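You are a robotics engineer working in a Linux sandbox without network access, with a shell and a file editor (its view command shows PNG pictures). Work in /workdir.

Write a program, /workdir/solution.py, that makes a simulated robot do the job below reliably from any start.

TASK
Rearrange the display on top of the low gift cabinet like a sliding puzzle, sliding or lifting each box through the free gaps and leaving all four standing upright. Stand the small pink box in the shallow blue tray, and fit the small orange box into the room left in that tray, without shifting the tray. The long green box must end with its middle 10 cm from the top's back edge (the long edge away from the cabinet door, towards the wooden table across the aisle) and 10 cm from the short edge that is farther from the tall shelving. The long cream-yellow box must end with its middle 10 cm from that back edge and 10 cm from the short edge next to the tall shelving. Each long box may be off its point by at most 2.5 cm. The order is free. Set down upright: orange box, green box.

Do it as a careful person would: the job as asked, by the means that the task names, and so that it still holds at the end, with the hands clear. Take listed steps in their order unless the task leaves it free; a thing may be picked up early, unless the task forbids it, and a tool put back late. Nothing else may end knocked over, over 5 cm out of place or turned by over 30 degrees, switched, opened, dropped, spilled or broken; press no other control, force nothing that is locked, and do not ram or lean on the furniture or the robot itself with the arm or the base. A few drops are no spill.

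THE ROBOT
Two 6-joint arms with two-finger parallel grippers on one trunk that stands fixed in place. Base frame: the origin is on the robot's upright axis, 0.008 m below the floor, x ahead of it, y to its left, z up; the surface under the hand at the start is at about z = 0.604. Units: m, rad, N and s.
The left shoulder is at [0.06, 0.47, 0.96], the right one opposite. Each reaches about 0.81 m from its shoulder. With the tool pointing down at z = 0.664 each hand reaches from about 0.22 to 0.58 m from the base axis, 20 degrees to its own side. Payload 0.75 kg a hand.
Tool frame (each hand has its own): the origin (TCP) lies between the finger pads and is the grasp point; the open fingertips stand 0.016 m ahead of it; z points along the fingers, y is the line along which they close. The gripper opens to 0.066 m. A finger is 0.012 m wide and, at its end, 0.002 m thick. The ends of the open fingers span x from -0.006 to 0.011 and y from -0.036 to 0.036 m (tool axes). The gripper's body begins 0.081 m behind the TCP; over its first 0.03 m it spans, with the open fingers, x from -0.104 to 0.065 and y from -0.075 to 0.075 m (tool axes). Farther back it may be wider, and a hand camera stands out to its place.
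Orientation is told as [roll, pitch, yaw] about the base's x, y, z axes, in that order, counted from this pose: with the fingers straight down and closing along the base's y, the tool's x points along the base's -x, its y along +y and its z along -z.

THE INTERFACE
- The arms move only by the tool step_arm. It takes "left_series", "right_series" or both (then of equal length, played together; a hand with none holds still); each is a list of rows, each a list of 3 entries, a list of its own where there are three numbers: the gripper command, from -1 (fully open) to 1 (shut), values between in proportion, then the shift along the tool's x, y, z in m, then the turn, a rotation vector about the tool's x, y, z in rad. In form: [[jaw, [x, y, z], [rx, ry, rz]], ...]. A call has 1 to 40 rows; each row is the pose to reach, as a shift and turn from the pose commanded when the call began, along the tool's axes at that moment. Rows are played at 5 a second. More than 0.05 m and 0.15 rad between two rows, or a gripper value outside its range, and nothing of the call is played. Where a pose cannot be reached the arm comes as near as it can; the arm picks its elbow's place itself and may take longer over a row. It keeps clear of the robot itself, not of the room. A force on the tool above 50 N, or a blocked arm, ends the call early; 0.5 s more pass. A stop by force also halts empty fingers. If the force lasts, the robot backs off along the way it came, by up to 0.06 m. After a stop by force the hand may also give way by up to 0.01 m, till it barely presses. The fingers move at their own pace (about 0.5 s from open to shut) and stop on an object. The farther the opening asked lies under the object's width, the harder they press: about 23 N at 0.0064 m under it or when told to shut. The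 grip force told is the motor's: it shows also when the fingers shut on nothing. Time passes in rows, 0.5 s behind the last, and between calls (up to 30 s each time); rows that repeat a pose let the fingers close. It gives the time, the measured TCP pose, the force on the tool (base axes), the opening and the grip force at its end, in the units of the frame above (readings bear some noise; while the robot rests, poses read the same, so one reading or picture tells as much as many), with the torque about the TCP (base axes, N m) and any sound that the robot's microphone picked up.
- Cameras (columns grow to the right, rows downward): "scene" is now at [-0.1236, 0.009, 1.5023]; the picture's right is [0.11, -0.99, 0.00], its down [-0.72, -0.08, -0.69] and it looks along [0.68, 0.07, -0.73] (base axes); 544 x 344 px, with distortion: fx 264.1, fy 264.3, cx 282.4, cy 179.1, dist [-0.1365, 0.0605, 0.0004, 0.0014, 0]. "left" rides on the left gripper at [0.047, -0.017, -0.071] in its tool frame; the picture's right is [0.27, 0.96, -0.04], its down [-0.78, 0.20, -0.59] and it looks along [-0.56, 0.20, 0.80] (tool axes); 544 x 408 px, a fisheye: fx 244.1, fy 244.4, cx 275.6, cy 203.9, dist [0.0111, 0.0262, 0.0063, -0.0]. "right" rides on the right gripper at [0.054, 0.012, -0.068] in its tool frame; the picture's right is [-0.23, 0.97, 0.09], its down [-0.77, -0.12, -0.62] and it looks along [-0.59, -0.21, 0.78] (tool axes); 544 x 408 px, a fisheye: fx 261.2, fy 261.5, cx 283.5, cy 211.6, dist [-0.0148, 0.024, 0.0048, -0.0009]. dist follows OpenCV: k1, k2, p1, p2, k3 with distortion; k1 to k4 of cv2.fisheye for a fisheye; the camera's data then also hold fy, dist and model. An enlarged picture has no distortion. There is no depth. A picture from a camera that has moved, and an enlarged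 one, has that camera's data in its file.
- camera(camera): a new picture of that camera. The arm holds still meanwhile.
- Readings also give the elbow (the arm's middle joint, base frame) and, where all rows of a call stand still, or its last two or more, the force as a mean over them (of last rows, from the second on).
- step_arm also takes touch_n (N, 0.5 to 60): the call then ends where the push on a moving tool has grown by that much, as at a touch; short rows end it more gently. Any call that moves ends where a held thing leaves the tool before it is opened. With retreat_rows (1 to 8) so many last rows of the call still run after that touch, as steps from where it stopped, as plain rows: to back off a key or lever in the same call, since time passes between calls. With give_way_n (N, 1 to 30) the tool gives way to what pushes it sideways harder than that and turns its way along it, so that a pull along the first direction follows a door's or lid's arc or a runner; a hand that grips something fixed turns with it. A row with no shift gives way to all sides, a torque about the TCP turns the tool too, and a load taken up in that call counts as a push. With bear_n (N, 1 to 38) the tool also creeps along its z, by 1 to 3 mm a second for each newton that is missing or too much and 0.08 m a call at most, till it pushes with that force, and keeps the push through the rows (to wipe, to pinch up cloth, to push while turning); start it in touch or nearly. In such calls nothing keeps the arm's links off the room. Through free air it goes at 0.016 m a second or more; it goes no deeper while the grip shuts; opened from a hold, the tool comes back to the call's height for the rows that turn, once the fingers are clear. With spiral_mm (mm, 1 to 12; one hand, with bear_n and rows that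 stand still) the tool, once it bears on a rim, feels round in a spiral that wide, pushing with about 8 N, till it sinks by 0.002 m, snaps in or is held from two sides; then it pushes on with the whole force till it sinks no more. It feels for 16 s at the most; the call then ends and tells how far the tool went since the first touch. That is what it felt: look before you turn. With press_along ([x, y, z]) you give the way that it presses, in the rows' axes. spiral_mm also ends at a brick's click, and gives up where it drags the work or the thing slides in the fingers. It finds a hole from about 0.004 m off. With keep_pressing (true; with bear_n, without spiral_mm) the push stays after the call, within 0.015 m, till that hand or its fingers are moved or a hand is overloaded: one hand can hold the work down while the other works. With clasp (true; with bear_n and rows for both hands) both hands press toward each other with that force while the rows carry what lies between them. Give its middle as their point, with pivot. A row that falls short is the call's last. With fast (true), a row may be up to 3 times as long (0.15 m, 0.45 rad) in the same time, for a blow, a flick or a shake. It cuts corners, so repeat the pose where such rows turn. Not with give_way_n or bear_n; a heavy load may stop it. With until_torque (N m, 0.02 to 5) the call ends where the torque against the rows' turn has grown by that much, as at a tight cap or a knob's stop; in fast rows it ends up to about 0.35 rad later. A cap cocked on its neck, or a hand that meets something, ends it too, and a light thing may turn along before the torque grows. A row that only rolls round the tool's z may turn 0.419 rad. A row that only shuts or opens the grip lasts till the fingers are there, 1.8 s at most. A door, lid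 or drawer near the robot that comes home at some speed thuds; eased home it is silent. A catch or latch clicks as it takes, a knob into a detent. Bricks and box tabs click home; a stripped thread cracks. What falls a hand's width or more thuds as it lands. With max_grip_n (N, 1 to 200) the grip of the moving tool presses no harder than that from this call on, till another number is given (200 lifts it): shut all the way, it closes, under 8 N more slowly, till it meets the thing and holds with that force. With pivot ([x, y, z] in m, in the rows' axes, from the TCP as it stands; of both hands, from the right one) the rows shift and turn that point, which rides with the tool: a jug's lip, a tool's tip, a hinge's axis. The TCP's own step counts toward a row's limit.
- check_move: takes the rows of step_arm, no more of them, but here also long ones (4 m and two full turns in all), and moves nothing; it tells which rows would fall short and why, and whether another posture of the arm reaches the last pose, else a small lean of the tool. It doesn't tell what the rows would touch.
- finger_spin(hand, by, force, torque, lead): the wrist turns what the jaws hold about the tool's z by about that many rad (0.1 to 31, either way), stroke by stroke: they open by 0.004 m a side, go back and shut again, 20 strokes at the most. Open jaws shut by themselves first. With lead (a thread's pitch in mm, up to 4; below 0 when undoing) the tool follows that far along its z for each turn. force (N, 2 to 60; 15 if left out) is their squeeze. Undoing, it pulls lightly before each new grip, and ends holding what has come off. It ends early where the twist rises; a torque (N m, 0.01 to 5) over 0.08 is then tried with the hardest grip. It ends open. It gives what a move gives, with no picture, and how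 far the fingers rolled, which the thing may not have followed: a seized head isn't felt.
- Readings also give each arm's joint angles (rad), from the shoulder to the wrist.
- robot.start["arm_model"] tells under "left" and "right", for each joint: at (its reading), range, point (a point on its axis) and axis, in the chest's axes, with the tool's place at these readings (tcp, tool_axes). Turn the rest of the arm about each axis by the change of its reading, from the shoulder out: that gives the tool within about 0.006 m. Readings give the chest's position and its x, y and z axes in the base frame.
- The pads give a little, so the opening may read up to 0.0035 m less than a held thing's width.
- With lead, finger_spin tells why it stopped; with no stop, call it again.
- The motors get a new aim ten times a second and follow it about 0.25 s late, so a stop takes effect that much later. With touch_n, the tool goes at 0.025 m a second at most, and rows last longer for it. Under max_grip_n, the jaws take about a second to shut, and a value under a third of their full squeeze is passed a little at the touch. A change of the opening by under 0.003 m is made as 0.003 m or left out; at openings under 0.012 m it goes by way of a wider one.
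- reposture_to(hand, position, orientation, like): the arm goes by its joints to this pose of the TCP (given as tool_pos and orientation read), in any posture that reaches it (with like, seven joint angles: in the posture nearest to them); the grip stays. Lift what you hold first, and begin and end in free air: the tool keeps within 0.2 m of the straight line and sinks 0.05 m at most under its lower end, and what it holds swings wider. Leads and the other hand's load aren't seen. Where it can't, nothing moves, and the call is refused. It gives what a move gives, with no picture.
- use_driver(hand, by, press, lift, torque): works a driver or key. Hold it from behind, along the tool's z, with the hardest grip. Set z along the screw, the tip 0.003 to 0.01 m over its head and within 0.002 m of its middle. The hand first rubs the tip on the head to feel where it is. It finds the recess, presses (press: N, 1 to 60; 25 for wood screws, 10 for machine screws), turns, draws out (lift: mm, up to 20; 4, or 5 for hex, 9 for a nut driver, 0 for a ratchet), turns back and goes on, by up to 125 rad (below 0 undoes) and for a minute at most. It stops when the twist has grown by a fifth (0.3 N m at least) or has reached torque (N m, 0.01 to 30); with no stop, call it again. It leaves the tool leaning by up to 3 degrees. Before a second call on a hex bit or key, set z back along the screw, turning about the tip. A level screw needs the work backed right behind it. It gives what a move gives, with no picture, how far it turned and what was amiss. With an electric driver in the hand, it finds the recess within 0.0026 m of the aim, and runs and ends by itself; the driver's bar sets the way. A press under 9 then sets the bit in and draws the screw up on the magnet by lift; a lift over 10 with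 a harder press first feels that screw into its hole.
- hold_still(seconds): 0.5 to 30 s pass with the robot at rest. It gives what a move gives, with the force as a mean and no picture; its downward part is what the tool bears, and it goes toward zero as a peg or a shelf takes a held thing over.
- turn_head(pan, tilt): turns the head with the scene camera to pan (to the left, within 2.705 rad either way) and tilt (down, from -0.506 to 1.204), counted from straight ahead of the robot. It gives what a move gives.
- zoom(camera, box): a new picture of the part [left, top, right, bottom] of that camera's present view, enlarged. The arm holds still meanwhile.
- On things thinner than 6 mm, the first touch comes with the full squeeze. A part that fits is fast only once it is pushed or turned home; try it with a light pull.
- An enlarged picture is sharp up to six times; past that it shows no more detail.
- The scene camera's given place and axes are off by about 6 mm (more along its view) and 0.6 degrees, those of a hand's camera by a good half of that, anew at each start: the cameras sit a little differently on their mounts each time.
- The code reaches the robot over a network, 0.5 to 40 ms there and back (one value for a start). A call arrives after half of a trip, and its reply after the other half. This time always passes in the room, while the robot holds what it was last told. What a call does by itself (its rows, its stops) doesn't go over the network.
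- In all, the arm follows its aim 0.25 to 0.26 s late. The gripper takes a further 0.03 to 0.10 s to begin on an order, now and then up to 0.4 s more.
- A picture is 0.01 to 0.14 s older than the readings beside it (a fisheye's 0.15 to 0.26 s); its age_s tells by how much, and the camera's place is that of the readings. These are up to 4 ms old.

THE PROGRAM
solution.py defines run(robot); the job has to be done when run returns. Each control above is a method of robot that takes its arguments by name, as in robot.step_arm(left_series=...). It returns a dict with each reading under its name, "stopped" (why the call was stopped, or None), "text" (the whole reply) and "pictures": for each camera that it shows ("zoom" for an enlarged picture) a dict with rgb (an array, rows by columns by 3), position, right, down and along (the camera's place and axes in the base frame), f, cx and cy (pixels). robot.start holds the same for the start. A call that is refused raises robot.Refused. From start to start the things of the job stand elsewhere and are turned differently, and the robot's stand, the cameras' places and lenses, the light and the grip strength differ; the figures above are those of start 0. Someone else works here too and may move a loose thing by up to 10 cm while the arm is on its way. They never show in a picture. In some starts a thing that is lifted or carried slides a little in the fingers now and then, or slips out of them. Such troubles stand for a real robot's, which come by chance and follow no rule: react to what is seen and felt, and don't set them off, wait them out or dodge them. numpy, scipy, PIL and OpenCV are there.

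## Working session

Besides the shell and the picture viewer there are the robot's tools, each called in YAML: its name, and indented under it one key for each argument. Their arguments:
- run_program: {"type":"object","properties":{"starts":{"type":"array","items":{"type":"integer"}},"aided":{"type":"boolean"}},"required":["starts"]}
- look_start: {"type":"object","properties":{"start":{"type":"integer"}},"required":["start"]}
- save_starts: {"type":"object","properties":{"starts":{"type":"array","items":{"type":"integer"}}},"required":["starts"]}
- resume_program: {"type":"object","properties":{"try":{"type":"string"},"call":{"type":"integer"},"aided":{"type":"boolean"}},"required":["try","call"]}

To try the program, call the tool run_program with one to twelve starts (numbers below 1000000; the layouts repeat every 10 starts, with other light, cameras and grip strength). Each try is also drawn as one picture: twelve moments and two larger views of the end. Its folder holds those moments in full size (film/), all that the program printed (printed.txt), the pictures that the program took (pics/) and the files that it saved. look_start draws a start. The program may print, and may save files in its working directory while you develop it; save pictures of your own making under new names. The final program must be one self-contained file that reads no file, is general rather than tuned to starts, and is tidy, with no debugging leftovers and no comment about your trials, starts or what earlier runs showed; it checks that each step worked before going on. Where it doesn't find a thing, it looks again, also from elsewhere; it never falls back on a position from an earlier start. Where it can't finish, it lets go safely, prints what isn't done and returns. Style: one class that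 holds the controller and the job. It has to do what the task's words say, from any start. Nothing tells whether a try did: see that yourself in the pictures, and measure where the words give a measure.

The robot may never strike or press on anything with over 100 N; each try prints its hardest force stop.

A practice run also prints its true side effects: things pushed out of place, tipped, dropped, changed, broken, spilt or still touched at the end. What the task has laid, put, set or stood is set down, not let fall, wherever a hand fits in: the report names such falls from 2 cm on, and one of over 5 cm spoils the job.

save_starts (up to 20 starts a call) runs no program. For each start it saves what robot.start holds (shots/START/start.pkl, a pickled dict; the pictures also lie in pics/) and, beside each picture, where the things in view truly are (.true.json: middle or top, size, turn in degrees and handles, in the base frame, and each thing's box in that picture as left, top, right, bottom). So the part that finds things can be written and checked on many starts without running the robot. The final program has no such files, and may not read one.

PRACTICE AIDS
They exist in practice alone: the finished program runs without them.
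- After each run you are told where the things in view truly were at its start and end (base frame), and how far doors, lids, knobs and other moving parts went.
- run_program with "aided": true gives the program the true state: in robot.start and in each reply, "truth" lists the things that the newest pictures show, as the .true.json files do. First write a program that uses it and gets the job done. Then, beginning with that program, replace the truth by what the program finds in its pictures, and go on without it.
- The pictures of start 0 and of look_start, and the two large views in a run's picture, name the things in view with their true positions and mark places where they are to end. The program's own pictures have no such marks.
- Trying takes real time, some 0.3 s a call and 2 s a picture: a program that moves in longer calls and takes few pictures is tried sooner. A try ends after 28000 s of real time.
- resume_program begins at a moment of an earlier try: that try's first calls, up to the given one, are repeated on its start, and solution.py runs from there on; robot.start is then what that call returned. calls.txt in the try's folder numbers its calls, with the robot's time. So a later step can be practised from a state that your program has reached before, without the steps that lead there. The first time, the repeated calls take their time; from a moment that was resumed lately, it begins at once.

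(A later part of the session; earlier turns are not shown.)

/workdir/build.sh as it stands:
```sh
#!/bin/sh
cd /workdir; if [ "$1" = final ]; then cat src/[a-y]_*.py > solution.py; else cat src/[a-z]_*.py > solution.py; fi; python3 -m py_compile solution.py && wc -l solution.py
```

```bash
cd /workdir && sed -n 480,970p solution.py
```

```text
    index = np.flatnonzero(keep)
    others = {k: s for k, s in solids.items() if k != name}
    if others:
        depth = cast(others, camera[:3, 3], spots[index] @ camera[:3, :3].T)
        if name != "cabinet" and "cabinet" in others:
            depth[list(others).index("cabinet")] = np.inf
        index = index[(1 - depth.min(0)) * np.linalg.norm(spots[index], axis=1) < 0.002 * (name != "cabinet")]
    beyond = rays(view, pixels[index] + 3 * normal[index]) @ camera[:3, :3].T
    return SimpleNamespace(view=view, name=name, points=points[index], pixels=pixels[index],
                           normal=normal[index], crease=faces[index] == 2,
                           behind=first_hit(solids, camera[:3, 3], beyond))


def profile(edge, blur):
    """How much the picture looks like the body's edge at each offset along the samples' normals."""
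    view, step = edge.view, max(0.5, blur / 3)
    window = int(round(max(blur, 4) / step))
    reach = 10 + window
    grid = edge.pixels[:, None] + edge.normal[:, None] * step * np.arange(0.5 - reach, reach)[:, None]

    def sample(image):
        return cv2.remap(image, grid.astype(np.float32), None, cv2.INTER_LINEAR)

    def sides(values):
        sums = np.pad(np.cumsum(values, 1), ((0, 0), (1, 0))) / window
        middle = sums[:, window:-window]
        return middle - sums[:, :-2 * window], sums[:, 2 * window:] - middle

    inside, spill = sides(sample(view.maps[edge.name]))
    outside = np.zeros_like(inside)
    for name in set(edge.behind) & set(view.maps):
        chosen = edge.behind == name
        outside[chosen] = sides(sample(view.maps[name]))[1][chosen]
    hidden = sum(sides(sample(view.robot)))
    score = np.clip(inside - spill, 0, 1) * (0.15 + 0.85 * outside) * ramp(hidden, 0.4, 0.1)
    if blur < 3:
        change = np.linalg.norm(np.diff(sample(view.rgb), axis=1), axis=2)[:, window - 1:1 - window] / step
        peak = (change / (ndimage.maximum_filter1d(change, 5, axis=1) + 1e-6)) ** 4
        crease = 0.5 * inside * spill * ramp(change, 3, 15)
        score = np.where(edge.crease[:, None], crease, 1.5 * score * change / (change + 8)) * peak
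    else:
        score = np.where(edge.crease[:, None], 0, score ** 2)
    edge.offsets, edge.score, edge.open = step * np.arange(-10, 11), score, hidden[:, 10] < 0.1


def match(edge, moved, blur):
    """For each sample, the offset of the nearest likely edge and the trust in it."""
    weight = edge.score * np.exp(-0.5 * ((edge.offsets - moved[:, None]) / blur) ** 2)
    total = weight.sum(1) + 1e-9
    return weight @ edge.offsets / total, total / (total + 0.3)


def fit(prior, views, blurs, names):
    """An iterated Kalman step that lays the bodies' edges on the views' edges; gives the belief and the edges."""
    def in_cameras(guess):
        backs = inverse(np.array([true_camera(guess, view) for view in views]))
        return backs[:, None] @ np.array([solid(guess, name) for name in names])

    belief, probe = variant(prior), variant(prior)
    variances, axes = np.linalg.eigh(prior.cov)
    root = (axes * np.sqrt(np.abs(variances)))[:, variances > 1e-12]
    drift, hessian, edges = np.zeros(root.shape[1]), np.eye(root.shape[1]), []
    for blur in blurs:
        solids, here, nudges = {name: solid(belief, name) for name in belief.found}, in_cameras(belief), []
        for column in root.T:
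            probe.mean = belief.mean + 1e-3 * column
            nudges.append(1e3 * (in_cameras(probe) - here))
        nudges, edges, slopes = np.array(nudges), [], []
        for (v, view), (n, name) in itertools.product(enumerate(views), enumerate(names)):
            edge = outline(view, true_camera(belief, view), solids, name)
            if len(edge.points):
                profile(edge, blur)
                beside = project(view, carry(here[v, n], edge.points)[:, None] + 1e-5 * np.eye(3))
                gradient = 1e5 * np.einsum("sij,sj->si", beside - edge.pixels[:, None], edge.normal)
                slopes.append(np.einsum("si,psi->sp", gradient, carry(nudges[:, v, n], edge.points)))
                edges.append(edge)
        if not edges:
            break
        slope, change = np.vstack(slopes), np.zeros(len(drift))
        for _ in range(8):
            for edge, part in zip(edges, slopes):
                edge.offset, edge.trust = match(edge, part @ change, blur)
            weighted = slope.T * np.concatenate([e.trust for e in edges]) / (4 + blur ** 2)
            hessian = weighted @ slope + np.eye(len(drift))
            change = np.linalg.solve(hessian, weighted @ np.concatenate([e.offset for e in edges]) - drift)
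        drift = drift + change
        belief.mean = prior.mean + root @ drift
    belief.cov = root @ inverse(hessian) @ root.T
    return belief, edges


def support(edges, name=None, camera=None):
    """How many outline samples are in plain sight, and the share of them that lies on an edge."""
    trust = [e.trust[e.open & ~e.crease] for e in edges
             if name in (None, e.name) and camera in (None, e.view.camera)]
    trust = np.concatenate(trust + [np.zeros(0)])
    return len(trust), float(np.sum(trust > 0.5) / max(len(trust), 1))


def merit(count, share):
    return count * (share - 0.4)


def best_fit(prior, views, names):
    """Fits from afar and from nearby, since print can lead a coarse fit astray; gives the better of the two."""
    return max((fit(prior, views, blurs, names) for blurs in (BLURS[3:], BLURS)),
               key=lambda result: merit(*support(result[1])))


def likeness(view, name):
    """A map that is 1 where the picture shows this body, its print included, and negative on the background."""
    own = cv2.morphologyEx(sum(view.maps[n] for n in THINGS if name in (n, "cabinet")), cv2.MORPH_CLOSE, disc(9))
    own = np.maximum(own, ndimage.binary_fill_holes(own > 0.5) * view.maps["room"])
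    if name == "cabinet":
        return 0.4 * own + (1 - own) * (view.maps["cabinet"] - view.maps["room"])
    return own - 0.2 * (1 - own) * (view.maps["cabinet"] + view.maps["tray"] + view.maps["room"])


def cover(belief, views, name):
    """How many cells of the pictures should show a thing, and how many more show its colour than what is behind it."""
    solids, area, total = {n: solid(belief, n) for n in belief.found}, 0, 0
    for view in views:
        cells, camera = np.argwhere(view.robot[::5, ::5] == 0) * 5, true_camera(belief, view)
        sights = rays(view, cells[:, ::-1]) @ camera[:3, :3].T
        shown = first_hit(solids, camera[:3, 3], sights) == name
        behind = first_hit({n: s for n, s in solids.items() if n != name}, camera[:3, 3], sights[shown])
        lead = view.maps[name][tuple(cells[shown].T)].sum() - sum(
            cv2.morphologyEx(view.maps[n], cv2.MORPH_OPEN, disc(3))[tuple(cells[shown][behind == n].T)].sum()
            for n in set(behind) - {"room"})
        # A view from close by counts no more than one from afar.
        weight = min(1, 200 / (len(behind) + 1))
        area, total = area + weight * len(behind), total + weight * lead
    return area, total


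def search(belief, views, name, places, lying=False):
    """Seeks a body at these places; gives a belief with its best pose, and that pose's support."""
    yaws = np.radians(np.arange(0, 360 if name == "cabinet" else 180, 12))
    lift, roll = lying * size(belief, name)[1] / 2, lying * np.pi / 2
    solids = solid(belief, name, frame(*places.T, top_height(belief) + lift, yaws[:, None]) @ motion(turn=(roll, 0, 0)))
    score = 0
    for view in views:
        gain = np.pad(cv2.blur(likeness(view, name), (5, 5)), 1)
        pixels = project(view, carry(inverse(true_camera(belief, view)) @ solids, FILLING))
        pixels = np.clip(pixels + 1.5, 0, np.array(gain.shape[::-1]) - 1).astype(int)
        score = score + gain[pixels[..., 1], pixels[..., 0]].mean(-1)
    results, spread = [], DROPPED_SPREAD if name in belief.dropped else SPREADS[name]
    for turn in np.argsort(-score.max(1))[:len(yaws) // 2]:
        guess = variant(belief, cov=0 * belief.cov, found=[n for n in BODIES if n in (name, *belief.found)])
        place = places[score[turn].argmax()]
        assume(guess, name, (*place, lift + ground(belief, name, place), yaws[turn], roll, 0), spread)
        loosen(guess, "scale", doubt(belief, "scale") * (name not in BOXES))
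        guess, edges = fit(guess, views, (12, 7, 4, 2, 2), [name])
        results.append((guess, support(edges)))
    guess, backing = max(results, key=lambda result: merit(*result[1]))
    guess.cov = belief.cov.copy()
    assume(guess, name, entry(guess, name), spread)
    return guess, backing


def places_on_top(belief):
    return carry(solid(belief, "cabinet"), lattice(np.linspace(-0.5, 0.5, 55), np.linspace(-0.6, 0.6, 36), [0]))[:, :2]


def seek_anew(belief, views, name, backing):
    """A belief with another pose of this thing if one fits clearly better, by outline and by colour; else None."""
    if backing[1] > 0.75:
        return None
    guess, new_backing = search(belief, views, name, places_on_top(belief))
    if name in belief.dropped and new_backing[1] < 0.7:
        toppled, (count, share) = search(belief, views, name, places_on_top(belief), lying=True)
        if merit(count, share - 0.15) > merit(*new_backing):
            guess, new_backing = toppled, (count, share)
    if displacement(belief, guess, name) < 0.008:
        return None
    by_outline = merit(*new_backing) - merit(*backing)
    by_colour = cover(guess, views, name)[1] - max(cover(belief, views, name)[1], 0)
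    return guess if by_outline > 6 and by_colour > max(0, 32 - 2 * by_outline) else None


def track(belief, views):
    """Updates a belief from new views; also gives the things that are missing."""
    prior = variant(belief)
    standing, moved, missing = [name for name in THINGS if not is_held(belief, name)], False, []
    loosen(prior, "head", [0.0002] * 6)
    for hand in HANDS:
        assume(prior, hand + " slack", 0)
        loosen(prior, hand + " joints", [0.001] * 6)
    for name in THINGS:
        loosen(prior, name, RESTING_DRIFT if name in standing else HELD_DRIFT)
    # The head's view goes first, so that a thing's move isn't taken for an error of the hand.
    for count in range(len(views)):
        belief, edges = best_fit(prior, views[:count + 1], BODIES)
        for name in standing:
            guess = seek_anew(belief, views[:count + 1], name, support(edges, name))
            if guess:
                assume(prior, name, entry(guess, name), doubt(guess, name))
                moved = True
    if moved:
        belief = best_fit(prior, views, BODIES)[0]
    for name in standing:
        area, total = cover(belief, views, name)
        if total < -0.25 * area - 8 or doubt(belief, name)[3] > 0.1:
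            missing.append(name)
    return belief, missing


# ---------------------------------------------------------------- planning
# A spot is x, y, z and yaw of an upright box's foot; a grasp is the tool's pose in the foot's frame.

CARRY, HOVER = 0.038, 0.13
DETOUR, IMPOSSIBLE = 3.0, 15.0
# The robot's own deck in the base frame, and the room that the shelving takes in the cabinet's frame.
DECK = frame(-0.1, 0, 0.8) @ np.diag([0.58, 1.22, 0.08, 1])
SHELVING = frame(0.7, 0.37, 0.3) @ np.diag([0.6, 0.42, 1.4, 1])
RING = EDGES[0][EDGES[0][:, 2] < -0.49][::4]


def tip_frame(belief, arm):
    """The true tool frame, seen from the one that the hand's camera tells."""
    return motion(np.median(arm.tip_shifts, 0) if arm.tip_shifts else -entry(belief, arm.hand + " mount")[:3])


def held_grasp(belief):
    held = belief.held
    return inverse(foot(belief, held.name)) @ sighted_tool(belief, held.arm, held.joints) @ tip_frame(belief, held.arm)


def barely_held(belief):
    """Whether the held box has slid out to the fingertips."""
    return held_grasp(belief)[2, 3] > size(belief, belief.held.name)[2] + 0.003


def joints_for(belief, arm, poses):
    """The joint readings at which the tool truly has these poses."""
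    offset = entry(belief, arm.hand + " mount") + entry(belief, arm.hand + " slack")
    back = inverse(motion(offset[:3], offset[3:]) @ tip_frame(belief, arm))
    return joint_angles(arm, poses @ back) - entry(belief, arm.hand + " joints")


def gripper_points(gap):
    """Points on the gripper in the tool's frame: its body, and its fingers at this opening."""
    body = np.vstack([lattice((-0.02, 0.02), (-0.075, -0.04, 0.04, 0.075), [-0.069]),
                      lattice([0.065], (-0.03, 0, 0.03), [-0.06]),
                      lattice((-0.115, -0.08), (-0.025, 0.025), (-0.085, -0.13)),
                      lattice((-0.045, 0.045), (-0.045, 0.045), (-0.14, -0.24))])
    return body, np.vstack([lattice((-half, half), (-gap / 2 - thick, gap / 2 + thick), [z]) for half, thick, z in
                            ((0.008, 0.003, 0.017), (0.015, 0.014, -0.01), (0.028, 0.026, -0.04))])


def clearance(points, solids):
    """The least distance of each set of points from the solids."""
    least = np.full(points.shape[:-2], np.inf)
    for shape in solids:
        x, y, z = (np.abs(carry(inverse(shape), points.reshape(-1, 3))).T - 0.5) * np.linalg.norm(
            shape[:3, :3], axis=0)[:, None]
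        least = np.minimum(least, np.maximum(np.maximum(x, y), z).reshape(points.shape[:-1]).min(-1))
    return least


def pinch(margin, ample):
    """A cost that is nothing with an ample margin and becomes impossible as the margin runs out."""
    lack = np.maximum(1 - margin / ample, 0)
    return lack ** 2 / np.maximum(1 - lack, 0.05)


def spot_of(belief, name):
    pose = foot(belief, name)
    return np.array([*pose[:3, 3], heading(pose)])


def shelving(belief, turned=0.0):
    return foot(belief, "cabinet") @ frame(yaw=turned) @ np.diag([scale(belief)] * 3 + [1]) @ SHELVING


def box_strain(belief, name, spots, over_tray=False):
    """The cost of the box being at these spots, from the things that are near it there and from the top's edges."""
    others = [solid(belief, n) for n in belief.found if n not in (name, "cabinet") and not (over_tray and n == "tray")]
    feet = frame(*np.moveaxis(spots, -1, 0))
    inset = size(belief, "cabinet")[:2] / 2 - np.abs(inverse(foot(belief, "cabinet")) @ feet)[..., :2, 3]
    room = clearance(carry(solid(belief, name, feet), RING), others)
    return pinch(room, 0.02) + 20 * ramp(inset.min(-1), 0.035, -0.1)


def arm_strain(belief, arm, name, poses, *rises):
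    """The cost of these tool poses, and the wrist's roll at them.

    The cost comes from what is near the gripper, and from the joints' limits, also after a rise.
    """
    joints = joints_for(belief, arm, np.array([frame(z=rise) @ poses for rise in (0, *rises)]))
    cost = pinch(np.minimum((joints - arm.limits[0]) / (1, 1, 3, 1, 1, 1), arm.limits[1] - joints).min((0, -1)), 0.1)
    others = [solid(belief, n) for n in belief.found if n in BOXES and n != name] + [DECK, shelving(belief)]
    points = np.vstack(gripper_points(scale(belief) * SIZES[name][1] + 0.008))
    possible = cost < IMPOSSIBLE
    cost[possible] += pinch(clearance(carry(poses[possible], points), others), 0.02)
    return cost, joints[0, ..., 5]


def grasps_of(belief, name):
    """Ways to take a box across its width from above, and what each costs."""
    turns, leans, depths, offsets = lattice((0, np.pi), np.radians(np.arange(-40, 41, 10)), (0.018, 0.008), (0, 0.02)).T
    grasps = frame(yaw=turns) @ frame(offsets * np.sign(leans), 0, size(belief, name)[2] - depths) @ pitch(leans) @ DOWN
    room = clearance(carry(grasps, gripper_points(0)[0]), [solid(belief, name, np.eye(4))])
    costs = 2 * leans ** 2 + 30 * (depths.max() - depths) + 80 * offsets + pinch(room, 0.025)
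    return grasps[costs < 5], costs[costs < 5]


def target_point(belief, name):
    """Where a long box is to stand. The cabinet's x points at the shelving and its y at the back edge."""
    length, depth, _ = size(belief, "cabinet")
    side = 1 if name == "cream" else -1
    return foot(belief, "cabinet") @ frame(side * (length / 2 - EDGE_DISTANCE), depth / 2 - EDGE_DISTANCE)


def tray_margins(belief, name, feet):
    """How far a box that stands at these frames stays inside the tray's rim, along the tray and across it."""
    corners = carry(inverse(foot(belief, "tray")) @ solid(belief, name, feet), lattice(*[(-0.5, 0.5)] * 2, [-0.5]))
    return (size(belief, "tray") / 2 - np.abs(corners).max(-2))[..., :2]


def goals_of(belief, name):
    """The spots at which a box may end, and what each costs."""
    if name in LONG:
        base = target_point(belief, name)
        along, aside, yaws = lattice((0, -0.007, 0.007), [0], np.radians(np.arange(0, 360, 15))).T
        costs = 30 * np.abs(along) + 0.5 * np.abs(np.sin(yaws))
    else:
        base = foot(belief, "tray") @ frame(z=TRAY_FLOOR)
        slots = np.vstack([lattice((0.11, 0.15, 0.19, 0.23, 0.26, 0.29), [0], (-np.pi / 2, np.pi / 2)),
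                           lattice([0.17], (-0.11, 0, 0.11), (0, np.pi))])
        slots = np.vstack([slots, -slots])
        (along, aside), yaws = slots.T[:2] * size(belief, "tray")[0], slots[:, 2]
        margins = tray_margins(belief, name, base @ frame(along, aside, 0, yaws))
        costs = 60 * (np.abs(slots[:, 0]) - 0.25) ** 2 + pinch(margins - 0.005, 0.014).sum(1)
    spots = np.column_stack([(base @ frame(along, aside))[:, :3, 3], heading(base) + yaws])
    return spots, costs + box_strain(belief, name, spots, name in SMALL)


def options(belief, arms, name, detour=False):
    """For each goal of a box, the best hand and grasp to bring it there, cheapest first.

    With detour, the goals are free spots on the top, to make room or to go on from with another grasp or hand.
    """
    def strains(spots):
        poses = frame(*spots.T)[:, None] @ grasps
        return np.stack([arm_strain(belief, arm, name, poses, HOVER / 2) for arm in arms], 1)

    if tilt(foot(belief, name)) > 1 and not is_held(belief, name):
        return []
    (grasps, grasp_costs), (goals, goal_costs) = grasps_of(belief, name), goals_of(belief, name)
    if detour:
        onward = (strains(goals)[0] + goal_costs[:, None]).min(1, keepdims=True) + grasp_costs
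        u, v, yaws = lattice(np.linspace(-0.4, 0.4, 11), np.linspace(-0.3, 0.3, 5), np.arange(8) * np.pi / 4).T
        goals = np.column_stack([(solid(belief, "cabinet") @ frame(u, v, 0.5))[:, :3, 3], yaws])
        goals = goals[box_strain(belief, name, goals) < 1]
        onward = (strains(goals)[0] + onward).min((0, 2)) - onward.min()
        goal_costs = DETOUR + np.minimum(onward, IMPOSSIBLE / 2) + box_strain(belief, name, goals)
    start, possible = spot_of(belief, name), goal_costs < IMPOSSIBLE
    goals, goal_costs = goals[possible], goal_costs[possible]
    if belief.held:
        arms, grasps = [belief.held.arm], held_grasp(belief)[None]
    (taking, first_roll), (costs, last_roll) = strains(start[None]), strains(goals)
    if not belief.held:
        trips = np.array([apart(arm.command, frame(z=HOVER) @ frame(*start) @ grasps) for arm in arms])
        costs += taking + grasp_costs + np.minimum(2 * trips[:, :1] + trips[:, 1:], 0.4)
    way = 0.25 * np.abs(wrap(goals[:, 3] - start[3])) + np.linalg.norm((goals - start)[:, :2], axis=1)
    costs += (goal_costs + way)[:, None] + 2 * (np.abs(last_roll - first_roll) > np.pi)
    moves = []
    for goal, table in zip(goals, costs.swapaxes(0, 1)):
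        a, g = np.unravel_index(table.argmin(), table.shape)
        if table[a, g] < IMPOSSIBLE:
            moves.append(SimpleNamespace(name=name, arm=arms[a], grasp=grasps[g], goal=goal, cost=table[a, g],
                                         detour=detour, anchor="tray" if name in SMALL and not detour else "cabinet"))
    return sorted(moves, key=lambda move: move.cost)


def route(belief, move):
    """A low way through the gaps to the move's goal, as spots, and what it costs beyond a straight and free one."""
    start = spot_of(belief, move.name)
    end = np.array([*move.goal[:3], start[3] + wrap(move.goal[3] - start[3])])
    start[2] = end[2] = top_height(belief) + CARRY
    # The wrist's roll has an end stop, so the box may have to turn the long way round.
    ways = np.linspace(start, end + np.outer((0, -1, 1), (0, 0, 0, 2 * np.pi)), 4, axis=1)
    metres, chance = (1, 1, 1, 0.06), np.random.default_rng(0)
    for spread in (0.08, 0.04, 0.02, 0.01, 0.005, 0):
        spots, legs = np.linspace(ways[:, :-1], ways[:, 1:], 12), np.diff(ways, axis=1)
        strain, rolls = arm_strain(belief, move.arm, move.name, frame(*np.moveaxis(spots, -1, 0)) @ move.grasp)
        strain += box_strain(belief, move.name, spots, over_tray=move.name in SMALL)
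        jammed = (np.abs(np.diff(rolls, axis=0)).max(0) > np.pi) | (np.abs(legs[..., 3]) > 2.2)
        extra = strain.max((0, 2)) - max(strain[0, 0, 0], strain[-1, 0, -1]) + 1e6 * jammed.any(1)
        costs = extra + np.sum(np.linalg.norm(legs * metres, axis=2) * (1 + 10 * strain.mean(0)), 1)
        best, cost = ways[costs.argmin()], costs.min() - np.linalg.norm((end - start) * metres)
        if len(ways) == 3 and extra[0] < 0.05:
            return ways[0, [0, -1]], cost
        ways = np.tile(best, (80, 1, 1))
        ways[1:, 1:3] += chance.normal(size=(79, 2, 4)) * spread * (1, 1, 0, 12)
    return best, cost


def short_of_tray(belief, move):
    """The move's route, cut for another look where a box from afar is about to pass over the tray's rim."""
    legs = np.linspace(move.route[:-1], move.route[1:], 30, axis=1)
    shadows = solid(belief, move.name, frame(z=-CARRY) @ frame(*np.moveaxis(legs, -1, 0)))
    room = clearance(carry(shadows, RING), [solid(belief, "tray")])
    if room[0, 0] < 0.03 or room.min() > 0.005:
        return move.route
    leg, index = np.argwhere(room < 0.015)[0]
    return np.vstack([move.route[:leg + 1], legs[leg, index]])


def tray_half(belief, move):
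    return move.anchor == "tray" and (inverse(foot(belief, "tray")) @ frame(*move.goal))[0, 3] > 0


def outlook(belief, arms, pending, away=()):
    """What these boxes' moves cost at the least, each with the rest of them out of its way."""
    totals = np.zeros(2)
    for name in pending:
        there = [n for n in BODIES if n == name or n not in (*pending, *away)]
        moves = options(variant(belief, held=None, found=there), arms, name)
        # The small boxes take opposite halves of the tray, one way round or the other.
        totals += [min((m.cost for m in moves if name in LONG or tray_half(belief, m) == (name == small)),
                       default=IMPOSSIBLE) for small in SMALL]
    return totals.min()


def next_stages(stage, arms, name, detour):
    """The best stage that moving this box leads to; for a small box, one for each half of the tray."""
    others = [n for n in stage.pending if n != name]
    pending, best = others + [name] * detour, {}
    least = stage.ahead if detour else outlook(stage.belief, arms, others, [name])
    for move in options(stage.belief, arms, name, detour)[:16]:
        half = tray_half(stage.belief, move)
        bound = best[half].cost + best[half].ahead if half in best else np.inf
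        # The tray is the tight place, so it is filled early.
        cost = stage.cost + move.cost + 0.2 * len(set(pending) & set(SMALL))
        if cost + least + 0.4 > bound:
            continue
        after = variant(stage.belief, held=None)
        entry(after, name)[:] = (*move.goal[:2], 0, move.goal[3], 0, 0)
        ahead = outlook(after, arms, pending)
        if cost + ahead + 0.4 > bound:
            continue
        move.route, extra = route(stage.belief, move)
        if extra < IMPOSSIBLE and cost + extra + ahead < bound:
            best[half] = SimpleNamespace(belief=after, pending=pending, moves=stage.moves + [move],
                                         cost=cost + extra, ahead=ahead)
    return best.values()


def plan(belief, arms, only_aside=False):
    """An easy series of moves that puts all boxes in place, or as many as can be, by best-first search.

    With only_aside, it does no more than set the held box down on a free spot.
    """
    def offer(stage):
        rank = stage.cost + stage.ahead + 0.7 * len(stage.pending)
        key = frozenset((m.name, m.detour, tray_half(belief, m)) for m in stage.moves)
        if rank < ranks.get(key, np.inf) - 0.5:
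            ranks[key] = rank
            stages.append(stage)
            for name, detour in itertools.product(BOXES, (False, True)):
                free = not stage.belief.held or is_held(stage.belief, name)
                if free and (all(m.name != name for m in stage.moves) if detour else name in stage.pending):
                    heapq.heappush(queue, (rank + DETOUR * detour, next(tickets), stage, name, detour))

    queue, ranks, stages, tickets, pending = [], {}, [], itertools.count(), misplaced(belief)
    ahead = bool(belief.held) + outlook(belief, arms, [name for name in pending if not is_held(belief, name)])
    offer(SimpleNamespace(belief=belief, pending=pending, moves=[], cost=0, ahead=ahead))
    if only_aside:
        return [stage.moves[0] for stage in next_stages(stages[0], arms, belief.held.name, True)]
    for _ in range(80):
        if not queue or any(not stage.pending and stage.cost < queue[0][0] for stage in stages):
            break
        _, _, stage, name, detour = heapq.heappop(queue)
        for new in next_stages(stage, arms, name, detour):
            offer(new)
    return min(stages, key=lambda stage: (len(stage.pending), bool(stage.belief.held), stage.cost)).moves


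def in_place(belief, name):
    if is_held(belief, name) or name in belief.dropped or tilt(foot(belief, name)) > 0.06:
        return False
    if name in LONG:
        return apart(foot(belief, name), target_point(belief, name))[0] < TOLERANCE / 2
    return tray_margins(belief, name, foot(belief, name)).min() > 0.001


def misplaced(belief):
    return [name for name in BOXES if not in_place(belief, name)]
```

```bash
cd /workdir && sed -n 970,1340p solution.py
```

```text
# ---------------------------------------------------------------- the job

# The small cartons are the lightest and the softest.
GRIP_FORCES = {"pink": 8.0, "orange": 8.0, "green": 9.5, "cream": 12.0}
MOST_STEPS, MOST_TROUBLES, MOST_REGRIPS = 90, 12, 3


class DisplayJob:
    """Looks, chooses a move, takes one step of it and looks again, till every box is in its place."""

    def __init__(self, robot):
        self.robot, self.reading = robot, robot.start
        self.arms = [make_arm(robot.start, hand) for hand in HANDS]
        self.active = None
        self.belief = first_belief()
        self.surveyed, self.missing = False, []
        self.troubles, self.troubled = 0, False
        self.trips, self.regrips = 0, 0
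        self.zoom_box = None
        self.samples = {camera: [picture] for camera, picture in robot.start["pictures"].items()}
        self.palettes = {camera: find_palette(pictures) for camera, pictures in self.samples.items()}

    # ---- moving

    def heed(self, reply, arm, command):
        """Takes in the reply to an arm's move. A stop, or the loss of the held box, is raised as a trouble."""
        stop = reply["stopped"] or ("a pose is out of reach" if "out of reach" in reply["text"] else "")
        self.reading, held = reply, self.belief.held
        arm.command = read_tool(reply, arm.hand) if stop else command
        if held:
            held.joints = self.joints(arm)
            held.lost = "left the tool" in stop or not 0.6 < self.gap(arm) / held.width < 1.1
            if held.lost:
                raise RuntimeError(f"the {held.name} box isn't in the fingers")
            held.gap = self.gap(arm)
        if stop:
            raise RuntimeError(stop)

    def joints(self, arm):
        return joint_angles(arm, read_tool(self.reading, arm.hand))

    def tool(self, arm):
        return sighted_tool(self.belief, arm, self.joints(arm)) @ tip_frame(self.belief, arm)

    def gap(self, arm):
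        return self.reading[arm.hand + "_finger_gap"]

    def play(self, arm, commands):
        poses, held = [arm.command], self.belief.held
        force = GRIP_FORCES[held.name] if held else min(GRIP_FORCES.values())
        for command in commands:
            distance, angle = apart(poses[-1], command)
            lift = (joint_angles(arm, poses[-1]) - joint_angles(arm, command))[1] * bool(held)
            count = 1 + int(max(distance / 0.04, angle / 0.14, lift / MOST_LIFT))
            poses += between(poses[-1], command, np.arange(1, count + 1) / count)
        for first in range(1, len(poses), 40):
            part = np.array(poses[first:first + 40])
            rows = [[arm.jaw, step[:3, 3].tolist(), rotvec(step).tolist()] for step in inverse(arm.command) @ part]
            self.heed(self.robot.step_arm(max_grip_n=force, **{arm.hand + "_series": rows}), arm, part[-1])

    def set_jaws(self, arm, gap):
        arm.jaw = float(np.clip(1 - gap / 0.033, -1, 1))
        self.play(arm, [arm.command] * (2 if gap else 5))

    def drive(self, arm, path, free=True):
        """Follows a path of joint readings with leads against the joints' friction, which it learns in free air."""
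        ways = [np.zeros(3)]
        for step in np.diff([self.joints(arm), *path], axis=0):
            ways.append(np.clip(ways[-1] + step[:3] / 0.003, -1, 1))
        shares = (1 + np.array(ways)[1:, None] * [[-1], [1]]) / 2
        reach = np.linalg.norm((tool_pose(arm, path) @ frame(z=-0.1))[:, :2, 3] - arm.shoulder[:2], axis=1)
        load = 1000 * np.prod(SIZES[self.belief.held.name]) if self.belief.held else 0
        commands = path.copy()
        commands[:, :3] += np.sum(shares * arm.leads, 1)
        commands[:, 1] -= shares[..., 1] @ SAG_BY_REACH * reach + shares[..., 1] @ SAG_BY_LOAD * load
        commands = np.minimum(commands, arm.limits[1])
        self.play(arm, tool_pose(arm, np.vstack([commands, commands[[-1, -1]]])))
        if free:
            aim, *nudged = tool_pose(arm, path[-1] + 1e-4 * np.eye(4, 6, -1))[:, :3, 3]
            lag = 1e-4 * (aim - read_tool(self.reading, arm.hand)[:3, 3]) @ np.linalg.pinv(nudged - aim)
            arm.leads += 0.5 * shares[-1] * np.clip(lag, -0.01, 0.01)

    def swing(self, arm, joints):
        """A long move in free air."""
        start, end = self.joints(arm), np.clip(joints, *arm.limits)
        count = 3 + int(np.linalg.norm((end - start) / (0.06, 0.06, 0.07, 0.08, 0.08, 0.1)))
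        self.drive(arm, start + easing(count)[:, None] * (end - start))

    def glide(self, arm, *targets, free=True):
        """Takes the true tool along straight lines through these poses."""
        poses = [self.tool(arm)]
        for target in targets:
            distance, angle = apart(poses[-1], target)
            poses += between(poses[-1], target, easing(1 + int(max(distance / 0.014, angle / 0.075))))
        self.drive(arm, np.clip(joints_for(self.belief, arm, np.array(poses[1:])), *arm.limits), free)

    def reach(self, arm, *targets):
        """Glides, and corrects till the tool rests on the last pose."""
        self.glide(arm, *targets)
        for allowed in (0.002, 0.0025, 0.003):
            if apart(self.tool(arm), targets[-1])[0] < allowed:
                return
            self.glide(arm, targets[-1])
        if apart(self.tool(arm), targets[-1])[0] > 0.007:
            raise RuntimeError(f"the {arm.hand} hand doesn't get to its aim")

    def reposture(self, arm, pose):
        """Goes by the joints, after which the arm's commanded pose is known again."""
        angles = Rotation.from_matrix((pose @ DOWN)[:3, :3]).as_euler("xyz")
        arm.leads = np.array(LEADS)
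        self.heed(self.robot.reposture_to(hand=arm.hand, position=pose[:3, 3].tolist(), orientation=angles.tolist(),
                                          like=self.reading[arm.hand + "_joint angles"]), arm, pose)

    def use(self, arm):
        """Makes this arm, or none, the one that is out over the cabinet."""
        if self.active and self.active is not arm:
            self.swing(self.active, self.active.rest)
        self.active = arm

    # ---- seeing

    def view(self, camera, box=None, sample=True):
        reply = self.robot.zoom(camera=camera, box=box) if box else self.robot.camera(camera=camera)
        picture = reply["pictures"]["zoom" if box else camera]
        if sample and len(self.samples[camera]) < 3:
            self.samples[camera].append(picture)
            self.palettes[camera] = find_palette(self.samples[camera])
        return make_view(camera, picture, self.palettes[camera])

    def hand_view(self, arm):
        view = self.view(arm.hand, sample=arm is self.active)
        view.arm, view.joints = arm, joint_angles(arm, view.pose @ inverse(arm.mount))
        shift = None if self.belief.held else fingertip_shift(view, arm.mount, self.gap(arm))
        if shift is not None:
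            arm.tip_shifts.append(shift)
        return view

    def face(self, point):
        """Turns the head to a point and gives its whole view."""
        x, y, z = point - self.robot.start["pictures"]["scene"]["position"]
        self.robot.turn_head(pan=float(np.arctan2(y, x)), tilt=float(min(np.arctan2(-z, np.hypot(x, y)), 1.2)))
        return self.view("scene", sample=self.zoom_box is None)

    def watch_cabinet(self):
        view = self.face(foot(self.belief, "cabinet")[:3, 3])
        corners = lattice((-0.56, 0.56), (-0.6, 0.6), (0.45, 0.7))
        pixels = project(view, carry(inverse(view.pose) @ solid(self.belief, "cabinet"), corners))
        pixels = np.clip(pixels, 0, view.rgb.shape[1::-1]).astype(int)
        self.zoom_box = pixels.min(0).tolist() + pixels.max(0).tolist()

    def clutter(self, turned):
        """How busy the place looks where the shelving stands if the cabinet is turned so."""
        points = carry(shelving(self.belief, turned), lattice(*np.linspace((-0.42, -0.4, -0.8), (0.3, 0.4, 0), 12).T))
        view = self.face(points.mean(0))
        rough = (roughness(view.rgb, 3) > 0.15) * (1 - cv2.dilate(view.robot, disc(6)))
        pixels = project(view, carry(inverse(view.pose), points))
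        return ndimage.map_coordinates(rough, pixels.T[::-1], order=0).mean()

    def survey(self):
        """Finds the cabinet, the things on it and its end that is next to the shelving."""
        for arm in self.arms:
            self.hand_view(arm)
            self.reposture(arm, tool_pose(arm, arm.rest))
            self.hand_view(arm)
        for turn in (0, 0.5, -0.5, 1.0, -1.0):
            ahead = frame(yaw=self.robot.start["head pan, tilt"][0] + turn) @ frame(0.5, 0, top_height(self.belief))
            places = lattice(np.arange(0.25, 0.85, 0.025), np.arange(-0.8, 0.8, 0.025))
            self.belief = search(first_belief(), [self.face(ahead[:3, 3])], "cabinet", places)[0]
            for _ in range(2):
                self.watch_cabinet()
                views = [self.view("scene", self.zoom_box)]
                for name in BODIES:
                    self.belief = search(self.belief, views, name, places_on_top(self.belief))[0]
            edges = fit(self.belief, views, (7, 4, 2, 1), BODIES)[1]
            if support(edges, "cabinet")[1] > 0.7 and support(edges)[1] > 0.6:
                break
        else:
            raise RuntimeError("the cabinet wasn't found")
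        if self.clutter(np.pi) > self.clutter(0):
            entry(self.belief, "cabinet")[3] += np.pi
        self.surveyed = True
        self.look_around()

    def look(self):
        """Updates the belief from the head's and the active hand's picture; tells whether all is as it was."""
        views = [self.view("scene", self.zoom_box)] + [self.hand_view(arm) for arm in self.arms if arm is self.active]
        before, (self.belief, self.missing) = self.belief, track(self.belief, views)
        standing = [name for name in THINGS if not is_held(before, name)]
        return not self.missing and all(displacement(before, self.belief, name) < 0.012 for name in standing)

    def look_around(self):
        """Looks with the arms out of the way, then from the nearer hand and, if a thing is missing, the other one."""
        self.withdraw()
        self.watch_cabinet()
        self.look()
        middle = foot(self.belief, "cabinet")[:3, 3]
        for arm in sorted(self.arms, key=lambda arm: np.linalg.norm(middle - arm.shoulder)):
            x, y, _ = middle - arm.shoulder
            self.use(arm)
            self.swing(arm, np.array([np.arctan2(y, x), 0.2, 1.6, 0, 1.25, 0]))
            self.look()
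            if not self.missing:
                break

    # ---- handling

    def check_scene(self):
        if not self.look():
            raise RuntimeError("something isn't where it was")

    def pick(self, move):
        """Comes down on a box in two stages, with a look after each, and lifts it."""
        def over(height):
            return foot(self.belief, name) @ frame(z=height) @ move.grasp

        arm, name, width = move.arm, move.name, size(self.belief, move.name)[1]
        self.set_jaws(arm, width + 0.015)
        for heights in ([0.055], [0.045, 0]):
            self.reach(arm, *map(over, heights))
            self.check_scene()
        if apart(self.tool(arm), over(0))[0] > 0.0025:
            self.reach(arm, over(0))
        grip = inverse(sighted_tool(self.belief, arm, self.joints(arm))) @ foot(self.belief, name)
        self.belief.held = SimpleNamespace(name=name, arm=arm, joints=self.joints(arm), grip=grip,
                                           gap=width, width=width, origin=spot_of(self.belief, name), lost=False)
        self.belief.dropped -= {name}
        assume(self.belief, name, 0, [0.002] * 3 + [0.03] * 3)
        self.set_jaws(arm, 0)
        self.glide(arm, frame(z=CARRY) @ self.tool(arm))

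    def put(self, move):
        """Lowers the held box to just above its goal, looks once more and sets it down."""
        goal = inverse(foot(self.belief, move.anchor)) @ frame(*move.goal)
        self.reach(move.arm, *frame(z=(0.02, 0.009)) @ frame(*move.goal) @ held_grasp(self.belief))
        self.check_scene()
        self.set_down(foot(self.belief, move.anchor) @ goal)

    def put_back(self):
        """Sets the held box down at the first free spot on its way back."""
        held = self.belief.held
        way = held.origin - spot_of(self.belief, held.name)
        spots = held.origin - np.linspace((*way[:2], 0, wrap(way[3])), 0, 12)
        place = frame(*next(iter(spots[box_strain(self.belief, held.name, spots) < 1]), held.origin))
        self.glide(held.arm, frame(z=CARRY) @ place @ held_grasp(self.belief))
        self.set_down(place)

    def set_down(self, place):
        """Lowers the held box till the hand no longer follows, lets go and rises."""
        arm = self.belief.held.arm
        pose = place @ held_grasp(self.belief)
        self.reach(arm, lowered(arm, pose, -0.005))
        for depth in np.arange(0.002, 0.035, 0.003):
            self.glide(arm, lowered(arm, pose, depth), free=False)
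            if self.tool(arm)[2, 3] > pose[2, 3] - depth + 0.0015:
                break
        else:
            raise RuntimeError(f"the {self.belief.held.name} box finds no ground")
        self.let_go()
        self.glide(arm, *frame(z=(0.02, HOVER)) @ self.tool(arm))

    def let_go(self):
        held = self.belief.held
        x, y, _, yaw = spot_of(self.belief, held.name)
        assume(self.belief, held.name, (x, y, ground(self.belief, held.name, (x, y)), yaw, 0, 0),
               (0.005, 0.005, 0.001, 0.05, 0, 0))
        loosen(self.belief, held.name + " size", (0, 0.04, 0))
        self.belief.held = None
        self.set_jaws(held.arm, held.width + 0.012)

    def aim(self, move):
        """Where the tool goes next: over the box or, with the box, over its goal."""
        if self.belief.held:
            return frame(*move.route[-1]) @ move.grasp
        return frame(z=HOVER) @ foot(self.belief, move.name) @ move.grasp

    def arrived(self, move):
        distance, angle = apart(self.tool(move.arm), self.aim(move))
        return distance < 0.025 and angle < 0.2

    def step(self, move):
        """Takes the next step of a move: to the box, up with it, to its goal or down with it."""
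        self.use(move.arm)
        if not self.arrived(move):
            self.trips += 1
            if not self.belief.held:
                self.swing(move.arm, joints_for(self.belief, move.arm, self.aim(move)))
            elif barely_held(self.belief) and self.regrips < MOST_REGRIPS:
                self.regrips, self.trips = self.regrips + 1, 0
                self.put_back()
            else:
                self.glide(move.arm, *frame(*short_of_tray(self.belief, move).T) @ move.grasp)
            # The plan may change on a closer look, but not back and forth.
            if not self.look() or self.trips < 3 or not self.arrived(move):
                return
        self.trips = 0
        if self.belief.held:
            self.put(move)
        else:
            self.pick(move)
        self.look()

    def recover(self):
        """After a trouble: opens a hand that has lost its box, rises into free air and looks afresh."""
        arm = self.active
        if self.belief.held and self.belief.held.lost:
            name = self.belief.held.name
            self.let_go()
            self.belief.dropped |= {name}
            loosen(self.belief, name, DROPPED_SPREAD)
        if arm:
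            if self.belief.held:
                rise = top_height(self.belief) + CARRY - foot(self.belief, self.belief.held.name)[2, 3]
            else:
                rise = top_height(self.belief) + SIZES["pink"][2] + HOVER - self.tool(arm)[2, 3]
            self.glide(arm, frame(z=max(rise, 0)) @ self.tool(arm), free=False)
            self.reposture(arm, arm.command)
        self.look()

    def withdraw(self):
        if self.belief.held:
            self.put_back()
        self.use(None)

    def advance(self):
        """Does the next thing; tells whether there may be more to do."""
        if not self.surveyed:
            self.survey()
        if self.missing and not self.belief.held:
            self.look_around()
            return not self.missing
        moves = plan(self.belief, self.arms, only_aside=bool(self.missing))
        if moves:
            self.step(moves[0])
        elif self.active:
            self.withdraw()
            self.look()
        else:
            return False
        return True

    def attempt(self, action):
        """Gives what the action gives, or True after a trouble, from which the next attempt recovers first."""
        try:
            if self.troubled:
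                self.recover()
            self.troubled = False
            return action()
        except (RuntimeError, np.linalg.LinAlgError, self.robot.Refused) as trouble:
            print("Trouble:", trouble)
            self.troubles, self.troubled = self.troubles + 1, self.surveyed
            return True

    def run(self):
        for _ in range(MOST_STEPS):
            if self.troubles >= (MOST_TROUBLES if self.surveyed else 2) or not self.attempt(self.advance):
                break
        for _ in range(3):
            if self.active:
                self.attempt(self.withdraw)
        for name in self.missing:
            print(f"Not found: the {name}{' box' * (name in BOXES)}.")
        for name in misplaced(self.belief) if self.surveyed else BOXES:
            print(f"Not done: the {name} box hasn't been set in its place.")
        if self.active:
            print(f"Not done: the {self.active.hand} hand may not be clear.")


def run(robot):
    DisplayJob(robot).run()
```

```bash
cd /workdir && cat src/z_dev.py && cat vl.py && cat chk.py && cat ed.py && ls runs/038 && ls runs/038/* | head -30
```

```text
# ================================================================ development wrapper
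import pickle, time, traceback, copy, builtins
_DEV = open('dev.txt', 'w')


def print(*a):
    builtins.print(*a, file=_DEV, flush=True)
    if not str(a[0]).startswith((' ', 'STEP', 'clutter')): builtins.print(' '.join(map(str, a))[:700 if 'File' in str(a[0]) else 150])


np.set_printoptions(precision=1, suppress=True, linewidth=250)
_NAME = {'gift': 'cabinet', 'jelly': 'pink', 'coin': 'tray', 'pudding': 'orange', 'butter': 'cream', 'matcha': 'green'}


class _Spy:
    def __init__(self, robot):
        self._r, self.start, self.Refused, self.n, self.truth, self.pics, self.time = robot, robot.start, robot.Refused, 0, {}, [], 0

    def __getattr__(self, name):
        def call(**k):
            self.n += 1
            r = getattr(self._r, name)(**k)
            self.time = r.get('time', self.time)
            for t in r.get('truth', []):
                if t['name'].split()[0] in _NAME and 'door' not in t['name']: self.truth[_NAME[t['name'].split()[0]]] = t
            for key, p in r['pictures'].items(): self.pics.append((self.n, key, p))
            for line in r['text'].split('\n'):
                if 'time' in r and not line.startswith(('left', 'right', 'time', 'chest', 'head')): print('   TEXT', self.n, line)
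            return r
        return call


class _Dev(DisplayJob):
    log = []
    drives = []

    def look(self):
        before = copy.deepcopy(self.belief); n = len(self.robot.pics); t = time.process_time()
        global track
        plain = track
        def spy(b, views):
            r = plain(b, views); self.edges = fit(r[0], views, (1,), BODIES)[1]; self.moved = [(n, round(1e3 * displacement(b, r[0], n))) for n in THINGS if not is_held(b, n) and displacement(b, r[0], n) > 0.012]; return r
        track = spy
        try: out = super().look()
        finally: track = plain
        b, T = self.belief, self.robot.truth
        self.log.append(dict(n=self.robot.n, before=before, after=copy.deepcopy(b), pics=self.robot.pics[n:], palettes=copy.deepcopy(self.palettes), arm=copy.deepcopy(self.active), truth=dict(T), reading={k: v for k, v in self.reading.items() if k != 'pictures'}))
        s = ' '.join('%s %d/%d' % (k[:3], 100 * support(self.edges, k)[1], support(self.edges, k)[0]) for k in BODIES)
        extra = ''
        if self.active:
            extra = ' hand %d/%d slack %s' % (100 * support(self.edges, None, self.active.hand)[1], support(self.edges, None, self.active.hand)[0], entry(b, self.active.hand + ' slack') * 1e3)
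        if b.held:
            g = held_grasp(b); extra += ' HELD %s depth %.1f lean %.1f side %.1f twist %.1f gap %.1f' % (g[:2, 3] * 1e3, (size(b, b.held.name)[2] - g[2, 3]) * 1e3, np.degrees(np.arcsin(g[2, 0])), np.degrees(g[2, 1]), np.degrees(g[0, 1]), 1e3 * (b.held.gap - b.held.width))
        print('  look%d #%d t%.0f cpu%.1f' % (len(self.log) - 1, self.robot.n, self.robot.time, time.process_time() - t), s, extra, '' if out else 'MOVED %s MISSING %s' % (self.moved, self.missing), self.errors())
        return out

    def errors(self):
        b, T, out = self.belief, self.robot.truth, ''
        if len(T) < 6: return out
        base = frame(*T['cabinet']['top'], np.radians(T['cabinet']['yaw']))
        d = {n: solid(b, n)[:3, 3] - T[n]['centre'] for n in THINGS}; m = np.median(list(d.values()), 0)
        for n in THINGS:
            if np.abs(d[n] - m).max() > 0.004 or T[n]['tilt'] > 2: out += ' ERR %s %s tilt %s' % (n, (d[n] - m) * 1e3, T[n]['tilt'])
        return out

    def drive(self, arm, path, free=True):
        q0, leads = self.joints(arm), arm.leads.copy()
        super().drive(arm, path, free)
        e = tool_pose(arm, self.joints(arm)) - tool_pose(arm, path[-1])
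        self.drives.append(dict(n=self.robot.n, hand=arm.hand, q0=q0, path=path, q=self.joints(arm), cmd=joint_angles(arm, arm.command), leads=leads, free=free, held=self.belief.held and self.belief.held.name))
        print('      drive #%d' % self.robot.n, arm.hand[0], len(path), '' if free else 'DOWN', 'err', e[:3, 3] * 1e3, 'dq', (path[-1] - self.joints(arm)) * 1e3, 'F', self.reading[arm.hand + '_force'])

    def set_jaws(self, arm, gap):
        super().set_jaws(arm, gap)
        print('      jaws #%d %.1f -> %.1f, %.1f N' % (self.robot.n, gap * 1e3, self.gap(arm) * 1e3, self.reading[arm.hand + '_grasp_force']))

    def clutter(self, turned):
        c = super().clutter(turned); print('clutter', round(turned, 2), round(float(c), 3)); return c

    def step(self, m):
        print('STEP', m.name, 'DETOUR' * m.detour, m.arm.hand, 'held' if self.belief.held else 'free', 'lean %.0f' % np.degrees(np.arcsin(m.grasp[2, 0])), 'grasp', m.grasp[:3, 3] * 1e3, 'goal', m.goal[:3] * 1e3, '%.0f' % np.degrees(m.goal[3]), 'vias', len(m.route) - 2, 'cost %.2f' % m.cost)
        super().step(m)


def run(robot):
    job = _Dev(_Spy(robot)); t = time.time()
    try:
        job.run()
    except BaseException:
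        print(traceback.format_exc()[-600:])
    b = job.belief
    print('END real %.0f looks %d' % (time.time() - t, len(job.log)))
    print(' tips', [(len(a.tip_shifts), tip_frame(b, a)[:3, 3] * 1e3, entry(b, a.hand + ' mount')[:3] * -1e3) for a in job.arms])
    pickle.dump(dict(looks=job.log, drives=job.drives, start=robot.start, pics=job.robot.pics[:12]), open('log.pkl', 'wb'))
"""vl.py run look... : overlay of the stored belief on that look's pictures"""
from dev import *
def views_of(l):
    vs=[]
    for n,key,p in l['pics']:
        c='scene' if key=='zoom' else key; v=make_view(c,p,l['palettes'][c])
        if c!='scene': v.arm=l['arm']; v.joints=joint_angles(v.arm,v.pose@inverse(v.arm.mount))
        vs.append(v)
    return vs
def load(r): return pickle.load(open(glob.glob(f'runs/{r}/log.pkl')[0],'rb'))
if __name__=='__main__':
    ims=[]; maps='-m' in sys.argv; L=None
    for a in sys.argv[1:]:
        if a[0]=='-': continue
        if 'start' in a: L=load(a); continue
        l=L['looks'][int(a)]; vs=views_of(l)
        if '-r' in sys.argv: b,ed,mv=track(l['before'],vs); print(a,mv,[(n,'%d %.2f'%support(ed,n)) for n in BODIES])
        else: b,ed=fit(l['after'],vs,(1,),l['after'].found)
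        for v in vs:
            ims.append(draw(v,ed,1 if maps or len(sys.argv)>5 else 1.4))
            if maps: ims.append(show(v))
    mont(ims,'pics/a.png',4 if len(ims)>4 else 2,0.85 if len(ims)>8 else 1)
"""aided runs: end measures, things that moved by themselves, worst belief errors"""
from vl import *
for r in sorted(glob.glob('runs/'+sys.argv[1]+'*')):
    r=r[5:]
    try: L=load(r)['looks']
    except Exception: continue
    if len(L)<5 or len(L[0]['truth'])<6: continue
    T0,T=L[0]['truth'],L[-1]['truth']; b=true_belief(T); note=''; worst=0
    for k,(p,l) in enumerate(zip(L,L[1:]),1):
        for n in THINGS:
            d=np.array(l['truth'][n]['centre'])-p['truth'][n]['centre']
            if np.linalg.norm(d)>.003 and not any(is_held(x,n) for x in (p['after'],l['before'])): note+=' | look%d %s %s'%(k,n,d*1e3)
        d={n:solid(l['after'],n)[:3,3]-l['truth'][n]['centre'] for n in THINGS}; m=np.median(list(d.values()),0); worst=max(worst,max(np.abs(d[n]-m).max() for n in THINGS))
    print(r,'long off',[round(1e3*apart(foot(b,n),target_point(b,n))[0]) for n in LONG],'rim',[round(1e3*tray_margins(b,n,foot(b,n)).min()) for n in SMALL],'tray %.1f'%(1e3*np.linalg.norm(np.array(T['tray']['centre'])-T0['tray']['centre'])),'tilt',max(T[n]['tilt'] for n in THINGS),'err %.0f'%(worst*1e3),note)
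def sub(f,*pairs):
    import glob
    p=glob.glob(f'/workdir/src/{f}_*.py')[0]; s=open(p).read()
    for a,b in zip(pairs[::2],pairs[1::2]):
        assert s.count(a)==1,(s.count(a),a)
        s=s.replace(a,b)
    open(p,'w').write(s)ls: cannot access 'runs/038': No such file or directory
```

```bash
cd /workdir && ls -d runs/038* && cat runs/038*131617*/printed.txt && ./build.sh
```

```text
runs/038_start108387
runs/038_start119498
runs/038_start120509
runs/038_start131617
runs/038_start142723
runs/038_start31410
runs/038_start42721
runs/038_start53832
runs/038_start64943
runs/038_start75054
runs/038_start86165
runs/038_start97276
Trouble: something isn't where it was
Trouble: something isn't where it was
1436 solution.py
```

run_program:
  starts: [131617]
  aided: true

```text
start 131617: the program ran to its end; ended at 494 s after 294 calls; force stops 0; side effects: none; picture: runs/039_start131617/film.png
truly, at the start (base frame, m): jelly mix box middle [0.376, 0.211, 0.654], turned -102.0 degrees; coin dish middle [0.57, 0.153, 0.607], turned -79.0 degrees; pudding mix box middle [0.373, 0.108, 0.654], turned -74.0 degrees; butter biscuits box middle [0.472, -0.048, 0.659], turned -86.0 degrees; gift cabinet top top [0.472, 0.12, 0.6], turned -87.0 degrees; matcha wafers box middle [0.446, 0.35, 0.659], turned -87.0 degrees
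truly, at the end (base frame, m): jelly mix box middle [0.577, 0.116, 0.657], turned -169.0 degrees; coin dish middle [0.57, 0.153, 0.607], turned -79.0 degrees; pudding mix box middle [0.563, 0.194, 0.657], turned 11.0 degrees; butter biscuits box middle [0.537, -0.076, 0.659], turned -117.0 degrees; gift cabinet top top [0.472, 0.12, 0.6], turned -87.0 degrees; matcha wafers box middle [0.519, 0.313, 0.659], turned -132.0 degrees
truly, parts that move: gift cabinet door turns from 0 (shut) to 105 (open) degrees: 0 at the start, 0 to 0 on the way, 0 at the end
Trouble: something isn't where it was
Trouble: something isn't where it was
Trouble: something isn't where it was
Trouble: something isn't where it was
Trouble: something isn't where it was
Trouble: something isn't where it was
Trouble: something isn't where it was
Trouble: something isn't where it was
Trouble: something isn't where it was
END real 1125 looks 76
```

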